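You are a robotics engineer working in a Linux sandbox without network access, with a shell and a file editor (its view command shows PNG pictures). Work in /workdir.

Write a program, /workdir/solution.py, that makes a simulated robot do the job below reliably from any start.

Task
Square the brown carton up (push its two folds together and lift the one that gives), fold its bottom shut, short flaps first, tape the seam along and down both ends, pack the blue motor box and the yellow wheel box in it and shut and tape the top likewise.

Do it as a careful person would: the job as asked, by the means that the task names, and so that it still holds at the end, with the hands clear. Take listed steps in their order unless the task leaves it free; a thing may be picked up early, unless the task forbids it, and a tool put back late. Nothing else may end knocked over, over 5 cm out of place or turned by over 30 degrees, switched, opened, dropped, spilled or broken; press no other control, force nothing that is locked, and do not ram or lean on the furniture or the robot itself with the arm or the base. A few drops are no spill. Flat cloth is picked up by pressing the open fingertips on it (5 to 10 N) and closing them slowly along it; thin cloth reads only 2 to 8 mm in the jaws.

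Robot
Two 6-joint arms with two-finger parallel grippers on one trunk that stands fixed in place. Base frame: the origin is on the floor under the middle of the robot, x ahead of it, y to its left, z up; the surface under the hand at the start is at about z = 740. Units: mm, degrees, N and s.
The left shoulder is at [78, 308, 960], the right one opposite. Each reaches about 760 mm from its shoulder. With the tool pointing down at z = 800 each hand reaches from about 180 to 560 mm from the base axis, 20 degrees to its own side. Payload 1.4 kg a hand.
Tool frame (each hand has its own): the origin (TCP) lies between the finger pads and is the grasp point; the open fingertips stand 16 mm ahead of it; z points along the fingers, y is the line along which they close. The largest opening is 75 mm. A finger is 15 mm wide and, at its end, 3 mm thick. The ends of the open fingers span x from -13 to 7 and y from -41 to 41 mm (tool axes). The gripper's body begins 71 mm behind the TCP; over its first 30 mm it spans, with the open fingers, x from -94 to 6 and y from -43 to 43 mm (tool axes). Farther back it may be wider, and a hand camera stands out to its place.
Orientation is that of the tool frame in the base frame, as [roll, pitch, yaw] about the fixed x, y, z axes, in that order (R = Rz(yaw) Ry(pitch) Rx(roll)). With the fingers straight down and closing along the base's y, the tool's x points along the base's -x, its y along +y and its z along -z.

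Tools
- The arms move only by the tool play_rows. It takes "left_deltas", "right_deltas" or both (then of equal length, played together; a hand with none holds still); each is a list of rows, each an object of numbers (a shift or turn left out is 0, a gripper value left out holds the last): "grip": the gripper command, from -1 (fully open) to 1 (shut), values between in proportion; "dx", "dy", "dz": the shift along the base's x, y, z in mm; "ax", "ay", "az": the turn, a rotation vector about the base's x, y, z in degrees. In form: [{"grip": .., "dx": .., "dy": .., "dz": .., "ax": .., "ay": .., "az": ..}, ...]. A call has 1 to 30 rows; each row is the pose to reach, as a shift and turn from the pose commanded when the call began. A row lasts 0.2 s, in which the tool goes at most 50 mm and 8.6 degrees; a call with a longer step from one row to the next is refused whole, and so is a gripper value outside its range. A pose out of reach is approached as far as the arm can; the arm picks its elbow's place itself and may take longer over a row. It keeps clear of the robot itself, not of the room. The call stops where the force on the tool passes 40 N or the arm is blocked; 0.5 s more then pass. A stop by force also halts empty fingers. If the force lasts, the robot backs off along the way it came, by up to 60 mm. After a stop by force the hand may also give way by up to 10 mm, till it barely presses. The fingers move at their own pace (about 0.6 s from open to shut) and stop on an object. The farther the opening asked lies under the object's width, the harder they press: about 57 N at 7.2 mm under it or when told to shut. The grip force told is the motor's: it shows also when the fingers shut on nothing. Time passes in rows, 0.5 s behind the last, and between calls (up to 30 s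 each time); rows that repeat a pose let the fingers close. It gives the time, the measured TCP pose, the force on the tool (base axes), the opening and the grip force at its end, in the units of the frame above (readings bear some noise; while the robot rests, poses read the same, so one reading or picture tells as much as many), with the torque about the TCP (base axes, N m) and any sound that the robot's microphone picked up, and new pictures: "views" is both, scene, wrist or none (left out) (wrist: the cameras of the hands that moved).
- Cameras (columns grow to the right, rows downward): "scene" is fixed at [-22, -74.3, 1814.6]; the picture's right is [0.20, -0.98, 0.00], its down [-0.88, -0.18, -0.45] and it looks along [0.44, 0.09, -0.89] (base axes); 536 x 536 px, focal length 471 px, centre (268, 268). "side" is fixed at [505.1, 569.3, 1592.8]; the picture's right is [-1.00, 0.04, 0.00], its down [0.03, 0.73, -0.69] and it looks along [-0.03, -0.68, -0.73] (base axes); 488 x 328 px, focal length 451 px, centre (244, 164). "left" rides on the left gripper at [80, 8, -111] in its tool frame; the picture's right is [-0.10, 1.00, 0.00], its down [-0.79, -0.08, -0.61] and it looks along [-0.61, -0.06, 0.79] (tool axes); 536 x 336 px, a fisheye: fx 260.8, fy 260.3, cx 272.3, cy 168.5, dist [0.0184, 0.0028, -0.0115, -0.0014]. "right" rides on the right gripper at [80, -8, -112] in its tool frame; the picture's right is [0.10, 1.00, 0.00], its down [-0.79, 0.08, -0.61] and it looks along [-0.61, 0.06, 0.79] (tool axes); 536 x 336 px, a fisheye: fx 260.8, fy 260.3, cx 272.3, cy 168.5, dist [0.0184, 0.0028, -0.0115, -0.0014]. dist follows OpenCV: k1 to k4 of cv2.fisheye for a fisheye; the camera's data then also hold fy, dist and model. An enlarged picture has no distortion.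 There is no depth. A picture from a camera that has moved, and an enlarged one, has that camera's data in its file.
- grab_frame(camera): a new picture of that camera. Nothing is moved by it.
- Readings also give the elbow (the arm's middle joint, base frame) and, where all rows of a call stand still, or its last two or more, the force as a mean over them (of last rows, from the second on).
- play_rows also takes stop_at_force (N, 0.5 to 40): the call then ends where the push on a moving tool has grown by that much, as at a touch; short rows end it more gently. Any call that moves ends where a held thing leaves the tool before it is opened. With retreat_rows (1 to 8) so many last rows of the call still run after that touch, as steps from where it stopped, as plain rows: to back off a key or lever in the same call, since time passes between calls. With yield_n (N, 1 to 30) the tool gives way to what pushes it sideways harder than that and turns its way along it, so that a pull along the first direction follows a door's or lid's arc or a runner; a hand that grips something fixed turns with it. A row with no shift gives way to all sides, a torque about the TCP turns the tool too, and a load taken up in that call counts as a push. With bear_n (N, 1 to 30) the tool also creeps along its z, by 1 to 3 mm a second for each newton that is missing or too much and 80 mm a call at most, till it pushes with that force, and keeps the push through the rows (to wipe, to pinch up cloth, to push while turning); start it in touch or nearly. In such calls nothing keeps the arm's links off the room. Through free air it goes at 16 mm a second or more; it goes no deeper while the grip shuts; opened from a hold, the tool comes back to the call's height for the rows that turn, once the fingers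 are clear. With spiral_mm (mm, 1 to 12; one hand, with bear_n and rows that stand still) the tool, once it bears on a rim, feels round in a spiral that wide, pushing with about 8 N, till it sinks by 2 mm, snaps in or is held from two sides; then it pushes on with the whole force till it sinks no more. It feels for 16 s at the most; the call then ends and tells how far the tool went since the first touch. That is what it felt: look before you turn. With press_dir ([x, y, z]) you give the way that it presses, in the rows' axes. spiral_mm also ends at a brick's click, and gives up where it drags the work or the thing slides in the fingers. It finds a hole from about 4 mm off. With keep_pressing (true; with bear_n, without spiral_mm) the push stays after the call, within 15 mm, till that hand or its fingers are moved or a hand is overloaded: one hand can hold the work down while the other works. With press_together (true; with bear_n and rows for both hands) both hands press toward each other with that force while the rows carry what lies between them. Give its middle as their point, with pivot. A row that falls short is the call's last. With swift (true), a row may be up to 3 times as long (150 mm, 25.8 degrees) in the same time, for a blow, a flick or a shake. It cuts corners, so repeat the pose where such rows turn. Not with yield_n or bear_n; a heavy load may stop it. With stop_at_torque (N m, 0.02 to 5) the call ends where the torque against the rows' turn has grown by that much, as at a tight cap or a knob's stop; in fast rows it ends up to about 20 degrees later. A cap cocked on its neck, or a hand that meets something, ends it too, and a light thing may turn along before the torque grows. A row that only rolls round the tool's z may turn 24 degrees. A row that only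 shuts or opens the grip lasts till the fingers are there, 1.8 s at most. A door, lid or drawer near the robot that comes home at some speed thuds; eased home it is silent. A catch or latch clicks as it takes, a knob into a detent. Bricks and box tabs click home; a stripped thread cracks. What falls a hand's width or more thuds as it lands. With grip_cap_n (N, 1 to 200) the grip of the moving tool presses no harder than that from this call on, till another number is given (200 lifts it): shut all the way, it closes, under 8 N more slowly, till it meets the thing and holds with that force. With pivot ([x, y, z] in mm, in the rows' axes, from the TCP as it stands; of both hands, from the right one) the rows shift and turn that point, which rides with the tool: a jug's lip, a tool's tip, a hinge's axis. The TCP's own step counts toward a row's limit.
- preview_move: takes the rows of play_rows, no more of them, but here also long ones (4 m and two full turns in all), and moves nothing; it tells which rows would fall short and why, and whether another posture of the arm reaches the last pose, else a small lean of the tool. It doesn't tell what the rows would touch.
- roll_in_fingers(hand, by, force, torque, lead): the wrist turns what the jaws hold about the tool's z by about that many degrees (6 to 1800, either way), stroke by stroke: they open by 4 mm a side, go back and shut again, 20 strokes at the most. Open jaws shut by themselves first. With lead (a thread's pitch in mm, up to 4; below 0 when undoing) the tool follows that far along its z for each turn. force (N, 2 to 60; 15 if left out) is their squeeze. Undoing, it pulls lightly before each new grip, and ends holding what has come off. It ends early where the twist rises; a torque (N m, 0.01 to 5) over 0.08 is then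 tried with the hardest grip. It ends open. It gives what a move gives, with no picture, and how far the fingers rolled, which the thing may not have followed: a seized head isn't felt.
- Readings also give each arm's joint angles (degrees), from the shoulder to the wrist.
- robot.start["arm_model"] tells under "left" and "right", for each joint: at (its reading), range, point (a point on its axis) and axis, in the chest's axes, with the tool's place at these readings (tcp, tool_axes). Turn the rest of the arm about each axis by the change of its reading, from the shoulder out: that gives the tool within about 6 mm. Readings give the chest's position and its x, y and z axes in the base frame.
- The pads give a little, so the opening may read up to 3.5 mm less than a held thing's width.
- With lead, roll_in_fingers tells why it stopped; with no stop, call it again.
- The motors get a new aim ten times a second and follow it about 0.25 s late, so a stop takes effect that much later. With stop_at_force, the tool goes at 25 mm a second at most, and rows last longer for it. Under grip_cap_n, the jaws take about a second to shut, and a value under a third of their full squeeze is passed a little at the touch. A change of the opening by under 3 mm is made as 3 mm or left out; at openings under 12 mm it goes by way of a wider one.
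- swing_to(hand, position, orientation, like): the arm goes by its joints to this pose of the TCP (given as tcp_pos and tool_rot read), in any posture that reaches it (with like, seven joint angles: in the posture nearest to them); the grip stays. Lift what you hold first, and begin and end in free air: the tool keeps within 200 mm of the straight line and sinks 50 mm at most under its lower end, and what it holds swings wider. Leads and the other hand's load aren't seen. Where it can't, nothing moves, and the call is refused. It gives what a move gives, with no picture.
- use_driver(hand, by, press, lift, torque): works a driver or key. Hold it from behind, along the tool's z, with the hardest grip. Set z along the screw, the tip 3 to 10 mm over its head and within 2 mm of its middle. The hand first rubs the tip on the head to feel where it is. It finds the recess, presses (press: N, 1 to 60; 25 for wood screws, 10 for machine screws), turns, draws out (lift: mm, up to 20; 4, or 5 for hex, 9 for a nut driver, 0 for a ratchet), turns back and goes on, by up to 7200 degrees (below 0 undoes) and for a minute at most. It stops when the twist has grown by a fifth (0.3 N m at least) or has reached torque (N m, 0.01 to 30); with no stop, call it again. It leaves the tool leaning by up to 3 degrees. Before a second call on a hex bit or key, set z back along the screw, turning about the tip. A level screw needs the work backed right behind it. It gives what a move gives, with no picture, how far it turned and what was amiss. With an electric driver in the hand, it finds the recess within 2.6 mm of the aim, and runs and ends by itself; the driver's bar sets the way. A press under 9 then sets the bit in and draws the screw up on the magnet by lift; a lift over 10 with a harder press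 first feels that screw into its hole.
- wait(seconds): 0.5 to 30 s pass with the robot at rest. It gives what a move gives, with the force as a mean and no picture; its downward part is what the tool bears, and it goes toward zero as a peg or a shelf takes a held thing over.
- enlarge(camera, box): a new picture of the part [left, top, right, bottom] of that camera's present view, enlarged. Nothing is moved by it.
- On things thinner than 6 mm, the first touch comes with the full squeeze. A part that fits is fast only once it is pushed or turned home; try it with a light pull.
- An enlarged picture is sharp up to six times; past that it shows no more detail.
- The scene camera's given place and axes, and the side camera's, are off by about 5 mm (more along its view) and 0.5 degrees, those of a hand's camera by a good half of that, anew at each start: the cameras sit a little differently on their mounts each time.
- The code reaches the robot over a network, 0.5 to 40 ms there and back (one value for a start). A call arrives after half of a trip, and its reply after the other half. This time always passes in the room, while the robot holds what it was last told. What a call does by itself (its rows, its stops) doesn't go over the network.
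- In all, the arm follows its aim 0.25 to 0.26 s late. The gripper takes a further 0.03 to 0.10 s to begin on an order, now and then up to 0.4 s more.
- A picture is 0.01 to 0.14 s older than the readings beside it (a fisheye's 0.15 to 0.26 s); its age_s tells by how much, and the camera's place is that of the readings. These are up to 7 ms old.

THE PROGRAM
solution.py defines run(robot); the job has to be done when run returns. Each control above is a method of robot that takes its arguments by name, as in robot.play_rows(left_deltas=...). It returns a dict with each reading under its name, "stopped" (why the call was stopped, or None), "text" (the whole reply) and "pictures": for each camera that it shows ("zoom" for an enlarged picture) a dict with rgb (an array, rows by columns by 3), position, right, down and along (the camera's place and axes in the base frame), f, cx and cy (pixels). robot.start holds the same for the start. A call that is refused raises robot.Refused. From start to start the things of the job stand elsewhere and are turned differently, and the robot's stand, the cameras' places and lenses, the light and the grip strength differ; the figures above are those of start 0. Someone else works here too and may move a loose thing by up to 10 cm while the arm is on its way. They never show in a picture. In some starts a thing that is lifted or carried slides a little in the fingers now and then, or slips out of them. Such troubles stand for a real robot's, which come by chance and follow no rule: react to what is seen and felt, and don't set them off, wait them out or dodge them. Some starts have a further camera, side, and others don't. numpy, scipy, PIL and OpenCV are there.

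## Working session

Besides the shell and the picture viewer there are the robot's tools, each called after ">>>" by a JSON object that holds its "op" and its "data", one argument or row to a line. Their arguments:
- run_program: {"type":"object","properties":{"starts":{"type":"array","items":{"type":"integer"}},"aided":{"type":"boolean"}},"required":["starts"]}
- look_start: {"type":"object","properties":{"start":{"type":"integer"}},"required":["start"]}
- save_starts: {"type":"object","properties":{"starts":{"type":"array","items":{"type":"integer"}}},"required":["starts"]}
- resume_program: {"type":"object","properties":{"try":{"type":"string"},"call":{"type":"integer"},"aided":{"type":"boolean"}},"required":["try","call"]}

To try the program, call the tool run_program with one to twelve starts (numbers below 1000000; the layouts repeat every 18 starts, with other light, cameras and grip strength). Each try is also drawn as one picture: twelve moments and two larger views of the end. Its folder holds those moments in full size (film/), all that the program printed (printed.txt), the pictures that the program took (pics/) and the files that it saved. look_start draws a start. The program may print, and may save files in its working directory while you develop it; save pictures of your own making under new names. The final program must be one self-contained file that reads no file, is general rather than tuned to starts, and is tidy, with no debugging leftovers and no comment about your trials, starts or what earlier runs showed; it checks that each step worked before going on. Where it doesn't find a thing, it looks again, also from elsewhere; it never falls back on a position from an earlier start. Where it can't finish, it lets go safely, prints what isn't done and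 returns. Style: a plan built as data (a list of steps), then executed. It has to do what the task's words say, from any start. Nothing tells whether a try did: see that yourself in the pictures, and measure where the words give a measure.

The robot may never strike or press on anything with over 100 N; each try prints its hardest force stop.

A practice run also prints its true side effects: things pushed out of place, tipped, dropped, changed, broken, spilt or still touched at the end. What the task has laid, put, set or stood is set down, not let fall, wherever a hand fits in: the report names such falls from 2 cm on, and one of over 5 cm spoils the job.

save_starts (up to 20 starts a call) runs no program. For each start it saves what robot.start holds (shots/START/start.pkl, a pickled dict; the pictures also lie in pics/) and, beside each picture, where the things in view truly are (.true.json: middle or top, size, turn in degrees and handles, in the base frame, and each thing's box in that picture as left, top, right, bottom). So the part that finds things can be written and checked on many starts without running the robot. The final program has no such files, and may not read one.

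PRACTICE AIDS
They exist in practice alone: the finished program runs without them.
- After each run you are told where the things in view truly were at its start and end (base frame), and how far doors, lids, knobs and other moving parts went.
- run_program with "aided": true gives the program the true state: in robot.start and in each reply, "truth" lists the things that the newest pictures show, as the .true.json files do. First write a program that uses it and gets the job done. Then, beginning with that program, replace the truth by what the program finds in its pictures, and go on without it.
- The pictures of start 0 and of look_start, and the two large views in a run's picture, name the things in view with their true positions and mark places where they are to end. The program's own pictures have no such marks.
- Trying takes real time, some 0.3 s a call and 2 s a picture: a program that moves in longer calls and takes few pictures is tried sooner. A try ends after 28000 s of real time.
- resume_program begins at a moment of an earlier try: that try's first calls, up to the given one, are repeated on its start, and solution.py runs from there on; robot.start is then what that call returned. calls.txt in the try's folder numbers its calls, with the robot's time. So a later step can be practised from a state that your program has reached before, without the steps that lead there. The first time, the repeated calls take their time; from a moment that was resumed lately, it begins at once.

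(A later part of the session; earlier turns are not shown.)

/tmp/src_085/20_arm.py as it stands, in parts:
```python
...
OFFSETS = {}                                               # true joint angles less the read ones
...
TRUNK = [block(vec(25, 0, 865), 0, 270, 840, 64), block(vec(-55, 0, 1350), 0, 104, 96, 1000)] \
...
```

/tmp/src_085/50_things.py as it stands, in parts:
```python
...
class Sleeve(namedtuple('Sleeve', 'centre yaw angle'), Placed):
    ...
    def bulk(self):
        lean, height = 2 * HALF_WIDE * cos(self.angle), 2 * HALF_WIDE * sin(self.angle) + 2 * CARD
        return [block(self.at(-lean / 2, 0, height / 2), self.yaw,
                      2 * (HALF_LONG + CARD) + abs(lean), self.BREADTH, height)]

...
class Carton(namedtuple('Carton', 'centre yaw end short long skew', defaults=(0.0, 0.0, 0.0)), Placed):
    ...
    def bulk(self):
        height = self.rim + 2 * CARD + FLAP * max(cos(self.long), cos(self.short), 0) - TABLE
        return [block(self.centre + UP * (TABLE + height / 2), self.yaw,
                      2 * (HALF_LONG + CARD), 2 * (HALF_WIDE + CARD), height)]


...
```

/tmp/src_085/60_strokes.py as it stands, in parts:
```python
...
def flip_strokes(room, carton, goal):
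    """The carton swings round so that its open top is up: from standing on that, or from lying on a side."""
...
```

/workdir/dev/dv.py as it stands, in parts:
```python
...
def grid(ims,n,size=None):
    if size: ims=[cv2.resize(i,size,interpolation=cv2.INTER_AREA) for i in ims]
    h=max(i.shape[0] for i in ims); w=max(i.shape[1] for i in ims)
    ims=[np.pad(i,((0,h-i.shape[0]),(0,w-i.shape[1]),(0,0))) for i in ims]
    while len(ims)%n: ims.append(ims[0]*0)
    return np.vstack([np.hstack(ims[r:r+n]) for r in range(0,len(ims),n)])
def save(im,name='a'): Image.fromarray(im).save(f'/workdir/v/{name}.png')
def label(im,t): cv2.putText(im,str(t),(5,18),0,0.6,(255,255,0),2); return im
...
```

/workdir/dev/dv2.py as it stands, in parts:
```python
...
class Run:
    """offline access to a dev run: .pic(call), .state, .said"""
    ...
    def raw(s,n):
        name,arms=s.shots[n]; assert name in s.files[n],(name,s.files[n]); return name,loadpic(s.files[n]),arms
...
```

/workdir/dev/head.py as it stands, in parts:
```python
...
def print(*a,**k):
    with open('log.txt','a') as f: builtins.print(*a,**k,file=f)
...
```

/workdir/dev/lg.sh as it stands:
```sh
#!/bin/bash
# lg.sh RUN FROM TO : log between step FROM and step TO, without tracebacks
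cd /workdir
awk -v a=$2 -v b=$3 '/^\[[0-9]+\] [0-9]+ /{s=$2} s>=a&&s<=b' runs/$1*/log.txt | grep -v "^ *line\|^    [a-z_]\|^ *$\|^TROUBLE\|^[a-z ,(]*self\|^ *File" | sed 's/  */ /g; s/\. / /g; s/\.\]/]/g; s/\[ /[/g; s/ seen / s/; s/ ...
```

```bash
cd /workdir && bash dev/lg.sh 085_start112 2 2 130 | tail -2; bash dev/lg.sh 085_start112 8 9 150 | head -44; echo; bash dev/lg.sh 085_start125 10 10 170 | head -50
```

```text
 packer [19, 76]
 W [348 -220] 119 -60 O [348 30] 91 left [340 -60] F [0 40] [0 0]
[240] 8 fold the long bottom flaps t=496
 carry_strokes
 [260] carton [349 -220] 67 ['bottom', 80, 0, 0] s0.97 h0.89 ERR [0 -2] -1.1 w 92/92 T -/0/0/1 t90
 couple_strokes
 [278] carton [335 -232] 116 ['bottom', 80, 0, 0] s0.97 h0.91 ERR [-1 -3] -0.8 w 92/92 T 1/0/0/1 t90
 [289] long |l p[363 -210 939] e[4 -12 23] F[-1 2 9] w0 |r p[302 -246 941] e[13 6 11] F[-1 0 10] w0 
 [297] carton [329 -230] 118 ['bottom', 90, 53, 0] s0.95 h0.91 ERR [-4 1] -0.3 w 92/92 T 1/0/1/0 t90
 long [[65, 95], [55, 95]]
[297] 9 tape the bottom t=612
 shove_strokes
 [312] carton [350 -225] 120 ['bottom', 90, 53, 0] s0.95 h0.91 ERR [-0 -3] 0.2 w 89/89 T 1/0/0/0 t90
 [316] tape gun [376 -423] 8 s0.91 h0.91 ERR [-1 -1] 0.5
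Could not tape the bottom: the tape gun's boss is not between the fingers.
 [325] now |l p[262 213 1079] e[-1 0 0] F[1 1 0] w0 |r p[402 -402 819] e[-9 8 6] F[-3 1 6] w0 
 x3 [342 -218] 121 w 89/89 T 1/-/1/0 t90
 [335] carton [350 -224] 120 ['bottom', 90, 53, 0] s0.95 h0.91 ERR [-1 -3] 0.2 w 89/89 T 1/0/0/1 t90
 [339] tape gun [376 -422] 9 s0.90 h0.91 ERR [-1 -1] 0.6
Could not tape the bottom: the tape gun's boss is not between the fingers.
 [347] now |l p[262 213 1079] e[-0 -0 -0] F[-1 0 0] w14 |r p[403 -401 819] e[-9 8 6] F[4 -2 8] w0 
 x4 [343 -216] 121 w 89/89 T 1/-/1/0 t90
 [357] carton [348 -221] 120 ['bottom', 90, 53, 0] s0.95 h0.91 ERR [-3 -2] -0.9 w 88/88 T 1/0/0/1 t90
 [361] tape gun [375 -423] 9 s0.90 h0.91 ERR [-2 -1] 0.7
Could not tape the bottom: the tape gun's boss is not between the fingers.
 [369] now |l p[262 213 1079] e[0 -0 0] F[0 -0 0] w28 |r p[400 -401 822] e[-10 8 6] F[-3 -1 8] w0 
 x5 [344 -215] 122 w 88/88 T 1/0/0/1 t90
 [379] carton [349 -222] 120 ['bottom', 90, 53, 0] s0.95 h0.91 ERR [-2 -3] -0.8 w 87/87 T 1/0/0/- t90
 [383] tape gun [375 -422] 8 s0.90 h0.91 ERR [-2 -1] 0.2
Could not tape the bottom: the tape gun's boss is not between the fingers.
 [390] now |l p[262 213 1079] e[-0 -0 -0] F[1 0 -1] w42 |r p[401 -403 824] e[-10 7 4] F[2 -2 6] w0 
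 x6 [345 -214] 122 w 87/87 T 1/0/0/1 t90
 [400] carton [350 -221] 121 ['bottom', 90, 53, 0] s0.95 h0.91 ERR [-2 -1] -0.4 w 87/87 T 1/0/0/- t90
 [404] tape gun [375 -423] 8 s0.91 h0.91 ERR [-2 -2] 0.2
Could not tape the bottom: the tape gun's boss is not between the fingers.
 [410] now |l p[262 213 1079] e[0 -0 0] F[0 -0 1] w56 |r p[401 -403 823] e[-10 7 4] F[3 -2 6] w0 
 x7 [346 -214] 122 w 87/87 T 1/0/0/1 t90
 [420] carton [350 -222] 120 ['bottom', 90, 53, 0] s0.95 h0.91 ERR [-2 -3] -0.5 w 87/87 T 1/0/0/- t90
 [424] tape gun [375 -422] 8 s0.91 h0.90 ERR [-2 -1] 0.3
Could not tape the bottom: the tape gun's boss is not between the fingers.
 [431] now |l p[261 213 1078] e[-1 -0 -0] F[0 -0 -0] w70 |r p[399 -402 823] e[-11 7 5] F[-2 -0 5] w0 
 x8 [346 -214] 122 w 87/87 T 1/0/0/1 t90
 [442] carton [352 -221] 121 ['bottom', 90, 53, 0] s0.95 h0.91 ERR [-2 -2] -0.4 w 87/87 T 1/0/0/- t90
 [446] tape gun [376 -423] 8 s0.90 h0.91 ERR [-1 -1] 0.4
Could not tape the bottom: the tape gun's boss is not between the fingers.
 [454] now |l p[263 213 1078] e[-0 -0 -1] F[0 0 -0] w75 |r p[399 -403 822] e[-12 7 5] F[-4 1 5] w0 

[498] 10 turn the carton over t=1010
 couple_strokes
 [517] carton [454 -23] 90 ['bottom', 90, 90, 0] s0.98 h0.92 ERR [0 -1] -0.1 w 88/88 T 1/0/0/- t90
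 [528] pinched |l p[432 116 834] e[-3 7 -10] F[-1 2 -1] w0 |r p[440 -159 842] e[1 -3 -3] F[1 -4 -2] w0 
 [530] hanging |l p[426 152 922] e[-6 5 -10] F[-2 -1 1] w0 |r p[427 -124 933] e[0 -0 -0] F[2 -1 0] w0 
 x7 [468 -5] 89 w 88/88 T 1/1/0/1 t90
 STOP stopped in row 13 (right hand): the force on the tool passed its limit at 46 N (the readings are from after the stop); the commanded pose is now the measured one ['
Could not turn the carton over: stopped in row 13 (right hand): the force on the tool passed its limit at 46 N (the readings are from after the stop); the commanded pose 
 [532] now |l p[425 151 860] e[0 0 0] F[5 2 -4] w0 |r p[419 -128 941] e[0 0 0] F[0 -0 6] w0 
 x8 [470 -6] 88 w 88/88 T 1/2/0/1 t90
 STOP None ['right hand out of reach, approached as far as the arm can: row 1 (row 1: joint 5 at its end (1 is at the shoulder); short by 14.0 mm and 6.0 degrees)']
 STOP None ['right hand out of reach, approached as far as the arm can: row 1 (row 1: joint 5 at its end (1 is at the shoulder); short by 21.0 mm and 5.0 degrees)']
 STOP None ['right hand out of reach, approached as far as the arm can: row 1 (row 1: joint 5 at its end (1 is at the shoulder); short by 12.0 mm and 7.0 degrees)']
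Could not turn the carton over: a pose was out of reach.
 [540] now |l p[269 300 1031] e[-0 -0 2] F[2 -0 1] w14 |r p[418 -128 949] e[0 0 0] F[2 1 2] w14 
 x9 [469 -6] 88 w 88/88 T 1/2/0/1 t91
 STOP None ['right hand out of reach, approached as far as the arm can: row 1 (row 1: joint 5 at its end (1 is at the shoulder); short by 14.0 mm and 6.0 degrees)']
 STOP None ['right hand out of reach, approached as far as the arm can: row 1 (row 1: joint 5 at its end (1 is at the shoulder); short by 10.0 mm and 4.0 degrees)']
 STOP None ['right hand out of reach, approached as far as the arm can: row 1 (row 1: joint 5 at its end (1 is at the shoulder); short by 12.0 mm and 7.0 degrees)']
Could not turn the carton over: a pose was out of reach.
 [547] now |l p[269 301 1029] e[-0 0 -1] F[0 0 0] w28 |r p[419 -129 954] e[0 0 0] F[4 0 8] w27 
 x10 [470 -8] 87 w 88/88 T 1/1/0/0 t91
 STOP None ['right hand out of reach, approached as far as the arm can: row 1 (row 1: joint 5 at its end (1 is at the shoulder); short by 14.0 mm and 6.0 degrees)']
 STOP None ['right hand out of reach, approached as far as the arm can: row 1 (row 1: joint 5 at its end (1 is at the shoulder); short by 9.0 mm and 4.0 degrees)']
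 STOP None ['right hand out of reach, approached as far as the arm can: row 1 (row 1: joint 5 at its end (1 is at the shoulder); short by 11.0 mm and 6.0 degrees)']
Could not turn the carton over: a pose was out of reach.
 [554] now |l p[270 300 1028] e[1 0 -1] F[2 0 0] w42 |r p[421 -129 959] e[0 0 0] F[4 0 16] w40 
 x11 [472 -10] 86 w 88/88 T 1/2/0/0 t91
 STOP None ['right hand out of reach, approached as far as the arm can: row 1 (row 1: joint 5 at its end (1 is at the shoulder); short by 15.0 mm and 7.0 degrees)']
 STOP None ['right hand out of reach, approached as far as the arm can: row 1 (row 1: joint 5 at its end (1 is at the shoulder); short by 27.0 mm and 5.0 degrees)']
 STOP None ['right hand out of reach, approached as far as the arm can: row 1 (row 1: joint 5 at its end (1 is at the shoulder); short by 11.0 mm and 7.0 degrees)']
Could not turn the carton over: a pose was out of reach.
 [561] now |l p[269 300 1029] e[0 -0 -0] F[-0 -0 -0] w56 |r p[420 -130 967] e[0 0 0] F[2 -0 3] w54 
 x12 [472 -10] 85 w 88/88 T 1/2/0/0 t91
 STOP None ['right hand out of reach, approached as far as the arm can: row 1 (row 1: joint 5 at its end (1 is at the shoulder); short by 14.0 mm and 7.0 degrees)']
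 STOP None ['right hand out of reach, approached as far as the arm can: row 1 (row 1: joint 5 at its end (1 is at the shoulder); short by 9.0 mm and 4.0 degrees)']
 STOP None ['right hand out of reach, approached as far as the arm can: row 1 (row 1: joint 5 at its end (1 is at the shoulder); short by 12.0 mm and 7.0 degrees)']
Could not turn the carton over: a pose was out of reach.
 [567] now |l p[270 301 1030] e[0 0 0] F[-0 -1 1] w70 |r p[421 -130 972] e[0 0 0] F[4 1 8] w67 
 x13 [472 -11] 85 w 88/88 T 1/2/0/0 t91
 STOP None ['right hand out of reach, approached as far as the arm can: row 1 (row 1: joint 5 at its end (1 is at the shoulder); short by 14.0 mm and 7.0 degrees)']
 STOP None ['right hand out of reach, approached as far as the arm can: row 1 (row 1: joint 5 at its end (1 is at the shoulder); short by 8.0 mm and 4.0 degrees)']
 STOP None ['right hand out of reach, approached as far as the arm can: row 1 (row 1: joint 5 at its end (1 is at the shoulder); short by 11.0 mm and 7.0 degrees)']
Could not turn the carton over: a pose was out of reach.
 [573] now |l p[270 301 1030] e[0 0 0] F[0 -1 -0] w75 |r p[422 -131 975] e[0 0 0] F[5 -1 13] w74 
 x14 [472 -12] 84 w 88/88 T 1/2/0/0 t91
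 STOP None ['right hand out of reach, approached as far as the arm can: row 1 (row 1: joint 5 at its end (1 is at the shoulder); short by 15.0 mm and 7.0 degrees)']
 STOP None ['right hand out of reach, approached as far as the arm can: row 1 (row 1: joint 5 at its end (1 is at the shoulder); short by 10.0 mm and 4.0 degrees)']
 STOP None ['right hand out of reach, approached as far as the arm can: row 1 (row 1: joint 5 at its end (1 is at the shoulder); short by 12.0 mm and 7.0 degrees)']
GAVE UP in 10
```

```bash
cd /workdir && python3 - <<'E'
exec(open('/workdir/dev/dv2.py').read())
F=['085_start112/x03.png','085_start112/x09.png','085_start125/x07.png','085_start125/x08.png','085_start125/x14.png']
ims=[label(np.array(Image.open('runs/'+f).convert('RGB')),f[9:]) for f in F]
r=Run('085_start112'); ims.append(label(r.raw(316)[1]['rgb'].copy(),316))
save(grid(ims,3,(480,480)))
r=Run('085_start125')
S=dict(r.states)[498]; print(S['upright'], S['work'])
c=[m.thing for n,t,m,tr in r.said if n==517][0]; s=flip_strokes(TRUNK+S['bench'].bulk(),c,S['upright'])
for h in s: print(h,s[h].margin); print(s[h].q-OFFSETS[h])
E
```

```text
Carton(centre=array([416.,  12.,   0.]), yaw=89.12950029319295, end='top', short=0.0, long=0.0, skew=0.0) [456. -28.   0.]
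left 10.9210824374532
[[ -0.5  51.1  79.2  73.1  15.4 -64.3]
 [  3.1  51.   88.7  46.7  14.6 -46.8]
 [  5.6  48.3  94.1  31.6  14.6 -34.3]
 [  6.   48.1  94.4  30.7  13.6 -33.5]
 [  5.7  46.5  91.4  36.1  13.8 -19.3]
 [  4.   44.6  94.1  42.5  14.7  58.3]
 [ -1.6  40.2 103.5  65.8  16.5 104.3]
 [ -1.6  55.5 103.2  50.   16.4 105.1]
 [ -2.   55.2 103.7  48.7  16.2 106.2]
 [ -5.3  57.9  99.4  60.4  17.8  95.7]
 [-10.1  56.6  95.4  77.1  20.9  83.9]]
right 6.915919522208625
[[  -9.9   44.9   88.1   78.2   11.9 -105.7]
 [  -5.9   45.6   95.7   56.1   10.6  -91.4]
 [  -3.2   43.3   99.5   45.    10.2  -81.5]
 [  -2.7   44.2   97.9   48.3    8.9  -84. ]
 [  -2.8   43.9   91.3   58.1    9.1  -71.8]
 [  -4.3   50.5   78.8   72.9   10.4    4.3]
 [  -0.3   36.9  110.4   35.3   10.2   99. ]
 [  -0.3   54.2  107.7   23.3   10.2   96.3]
 [  -0.7   54.9  106.2   26.9   10.    93.7]
 [  -3.9   58.7   98.8   46.9   10.8   76.8]
 [  -8.5   59.    91.9   71.5   13.5   58.4]]
```

View /workdir/v/a.png

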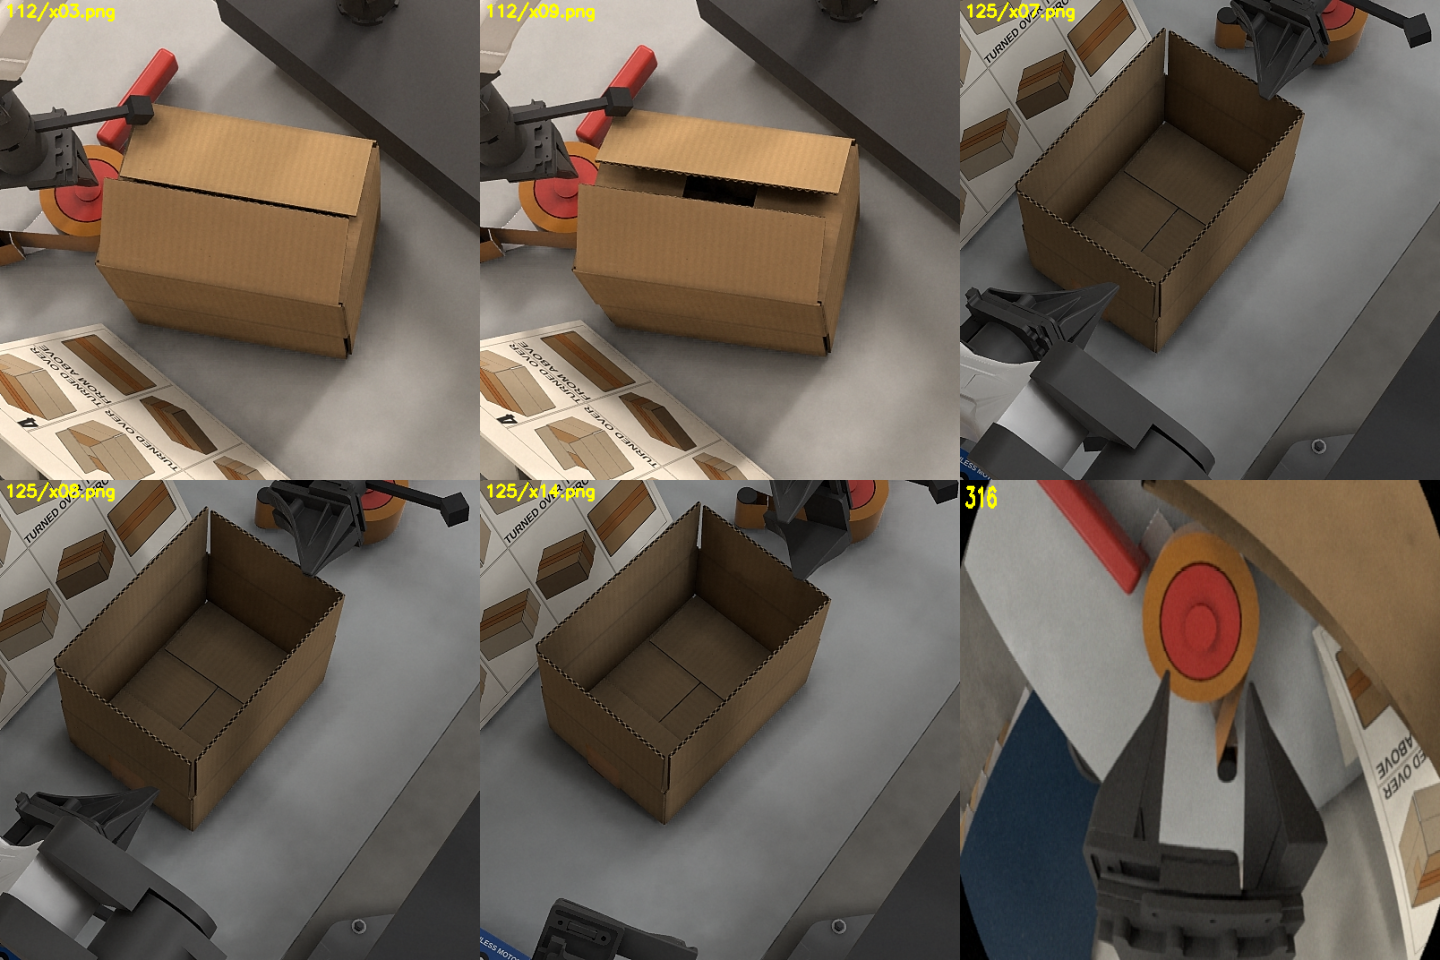

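```bash
cd /workdir && grep -h "pinched\|hanging" runs/08[45]*/log.txt | sed 's/  */ /g; s/\. / /g; s/\.\]/]/g; s/\[ /[/g' | awk 'NR%2==1{a=$0} NR%2==0{print a; print $0}' | awk '/pinched/{p=$0} /hanging/{print p " ## " $0}' | sed 's/ w0//g; s/pinched //; s/hanging //' | head -0; for r in runs/08[45]*; do awk -v r=$(basename $r) '/^\[[0-9]+\] [0-9]+ /{s=$2} s==10&&/pinched|hanging/{printf "%s", ($2=="pinched"? "\n" r " ":"") $0} s==10&&/sunk/{printf " %s", $0}' $r/log.txt; done | sed 's/  */ /g; s/\. / /g; s/\.\]/]/g; s/\[ /[/g; s/ w0//g; s/\[[0-9]*\] pinched //; s/\[[0-9]*\] hanging/##/; s/_start//; s/ F\[[^]]*\]//g' | cut -c1-170
```

```text
084100 |l p[460 112 840] e[3 4 -4] |r p[439 -162 840] e[2 -3 1] ## |l p[461 100 930] e[2 3 -1] |r p[435 -174 931] e[4 -2 -1] sunk 36
084101 |l p[420 111 840] e[7 5 0] |r p[385 -163 841] e[4 -3 -1] ## |l p[465 92 931] e[2 3 -1] |r p[438 -183 932] e[5 -4 -2] sunk 36
084103 |l p[428 86 841] e[5 5 -2] |r p[403 -190 841] e[2 -6 -3] ## |l p[410 117 929] e[2 3 -1] |r p[391 -160 929] e[1 -4 -2] sunk 36
084104 |l p[474 89 839] e[7 7 0] |r p[440 -188 840] e[2 -4 -1] ## |l p[480 79 929] e[-0 7 -1] |r p[444 -198 929] e[3 -4 -5] sunk 36
084105 |l p[485 86 841] e[4 6 -4] |r p[452 -189 839] e[1 -6 -5] ## |l p[483 76 929] e[4 4 -1] |r p[445 -199 930] e[1 -4 -1] sunk 36
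084107 |l p[464 104 842] e[4 6 -3] |r p[446 -171 841] e[2 -3 -3] ## |l p[432 150 927] e[2 3 -5] |r p[428 -126 928] e[1 -2 -4] sunk 36
08491 |l p[529 6 840] e[5 6 -4] |r p[475 -264 841] e[-0 -4 -3] ## |l p[546 -30 929] e[3 6 -1] |r p[466 -295 931] e[-0 -3 1] sunk 36
08493 |l p[421 23 843] e[3 3 -1] |r p[375 -249 840] e[0 -5 -4] ## |l p[390 96 930] e[2 2 0] |r p[361 -180 930] e[1 -3 -1] sunk 36
08494 |l p[376 -10 841] e[3 4 -3] |r p[299 -275 841] e[-0 -2 -2] ## |l p[371 71 929] e[0 2 -2] |r p[333 -202 932] e[3 -2 2] sunk 18.89425802058372
08494 |l p[421 61 823] e[1 4 -3] |r p[351 -204 821] e[1 -1 -2] ## |l p[350 74 922] e[-0 2 -4] |r p[312 -199 928] e[4 -1 3] sunk 36
08495 |l p[480 82 841] e[2 5 -3] w1 |r p[463 -193 841] e[2 -5 -4] ## |l p[481 77 929] e[2 5 -1] w1 |r p[445 -198 930] e[1 -3 -1] sunk 36
08496 |l p[506 7 840] e[5 5 -4] |r p[443 -260 842] e[-0 -4 -3] ## |l p[547 -32 930] e[4 4 -0] |r p[466 -295 929] e[-1 -2 -1] sunk 36
085108 |l p[488 47 842] e[3 5 -3] |r p[440 -223 840] e[-0 -4 -4] ## |l p[512 25 927] e[3 4 -3] |r p[453 -245 929] e[-0 -2 -1] sunk 36
085110 |l p[478 91 842] e[2 5 -3] |r p[452 -184 841] e[0 -6 -4] ## |l p[482 68 928] e[1 4 -2] |r p[443 -207 931] e[-0 -5 -7] sunk 36
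085111 |l p[428 17 843] e[3 3 -1] |r p[384 -254 841] e[0 -4 -3] ## |l p[389 96 929] e[1 2 -1] |r p[360 -179 930] e[1 -2 -1] sunk 36
085115 |l p[494 84 841] e[5 6 -3] |r p[461 -192 840] e[1 -6 -4] ## |l p[428 143 932] e[3 4 1] |r p[420 -136 929] e[1 -4 -1] sunk 36
085117 |l p[462 107 839] e[2 5 -5] |r p[439 -167 841] e[1 -4 -4] ## |l p[421 134 929] e[2 3 -2] |r p[410 -143 928] e[1 -3 -2] sunk 36
085118 |l p[450 118 840] e[1 5 -5] |r p[436 -157 841] e[2 -3 1] ## |l p[459 101 927] e[0 4 -4] |r p[435 -174 931] e[3 -2 -1] sunk 36
085119 |l p[470 112 841] e[8 6 1] |r p[444 -163 841] e[3 -4 1] ## |l p[464 93 930] e[1 4 0] |r p[439 -183 931] e[5 -3 -2] sunk 17.78635650181434
085119 |l p[368 106 820] e[1 3 -2] |r p[340 -170 824] e[6 -6 -1] ## |l p[444 96 927] e[1 4 1] |r p[415 -181 927] e[3 -3 -1] sunk 36
085121 |l p[442 44 842] e[4 5 -2] |r p[405 -229 840] e[0 -4 -4] ## |l p[397 105 929] e[2 3 -2] |r p[371 -171 930] e[1 -3 -0] sunk 20.20090313732817
085121 |l p[452 100 822] e[3 5 -5] |r p[411 -172 824] e[1 -3 -2] ## |l p[376 107 922] e[1 3 -5] |r p[351 -168 923] e[1 -2 -5] sunk 36
085122 |l p[476 76 840] e[7 6 0] |r p[439 -200 841] e[4 -5 0] ## |l p[481 76 929] e[1 4 -0] |r p[446 -200 932] e[6 -6 -1] sunk 36
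085125 |l p[432 116 834] e[-3 7 -10] |r p[440 -159 842] e[1 -3 -3] ## |l p[426 152 922] e[-6 5 -10] |r p[427 -124 933] e[0 -0 -0] 
```

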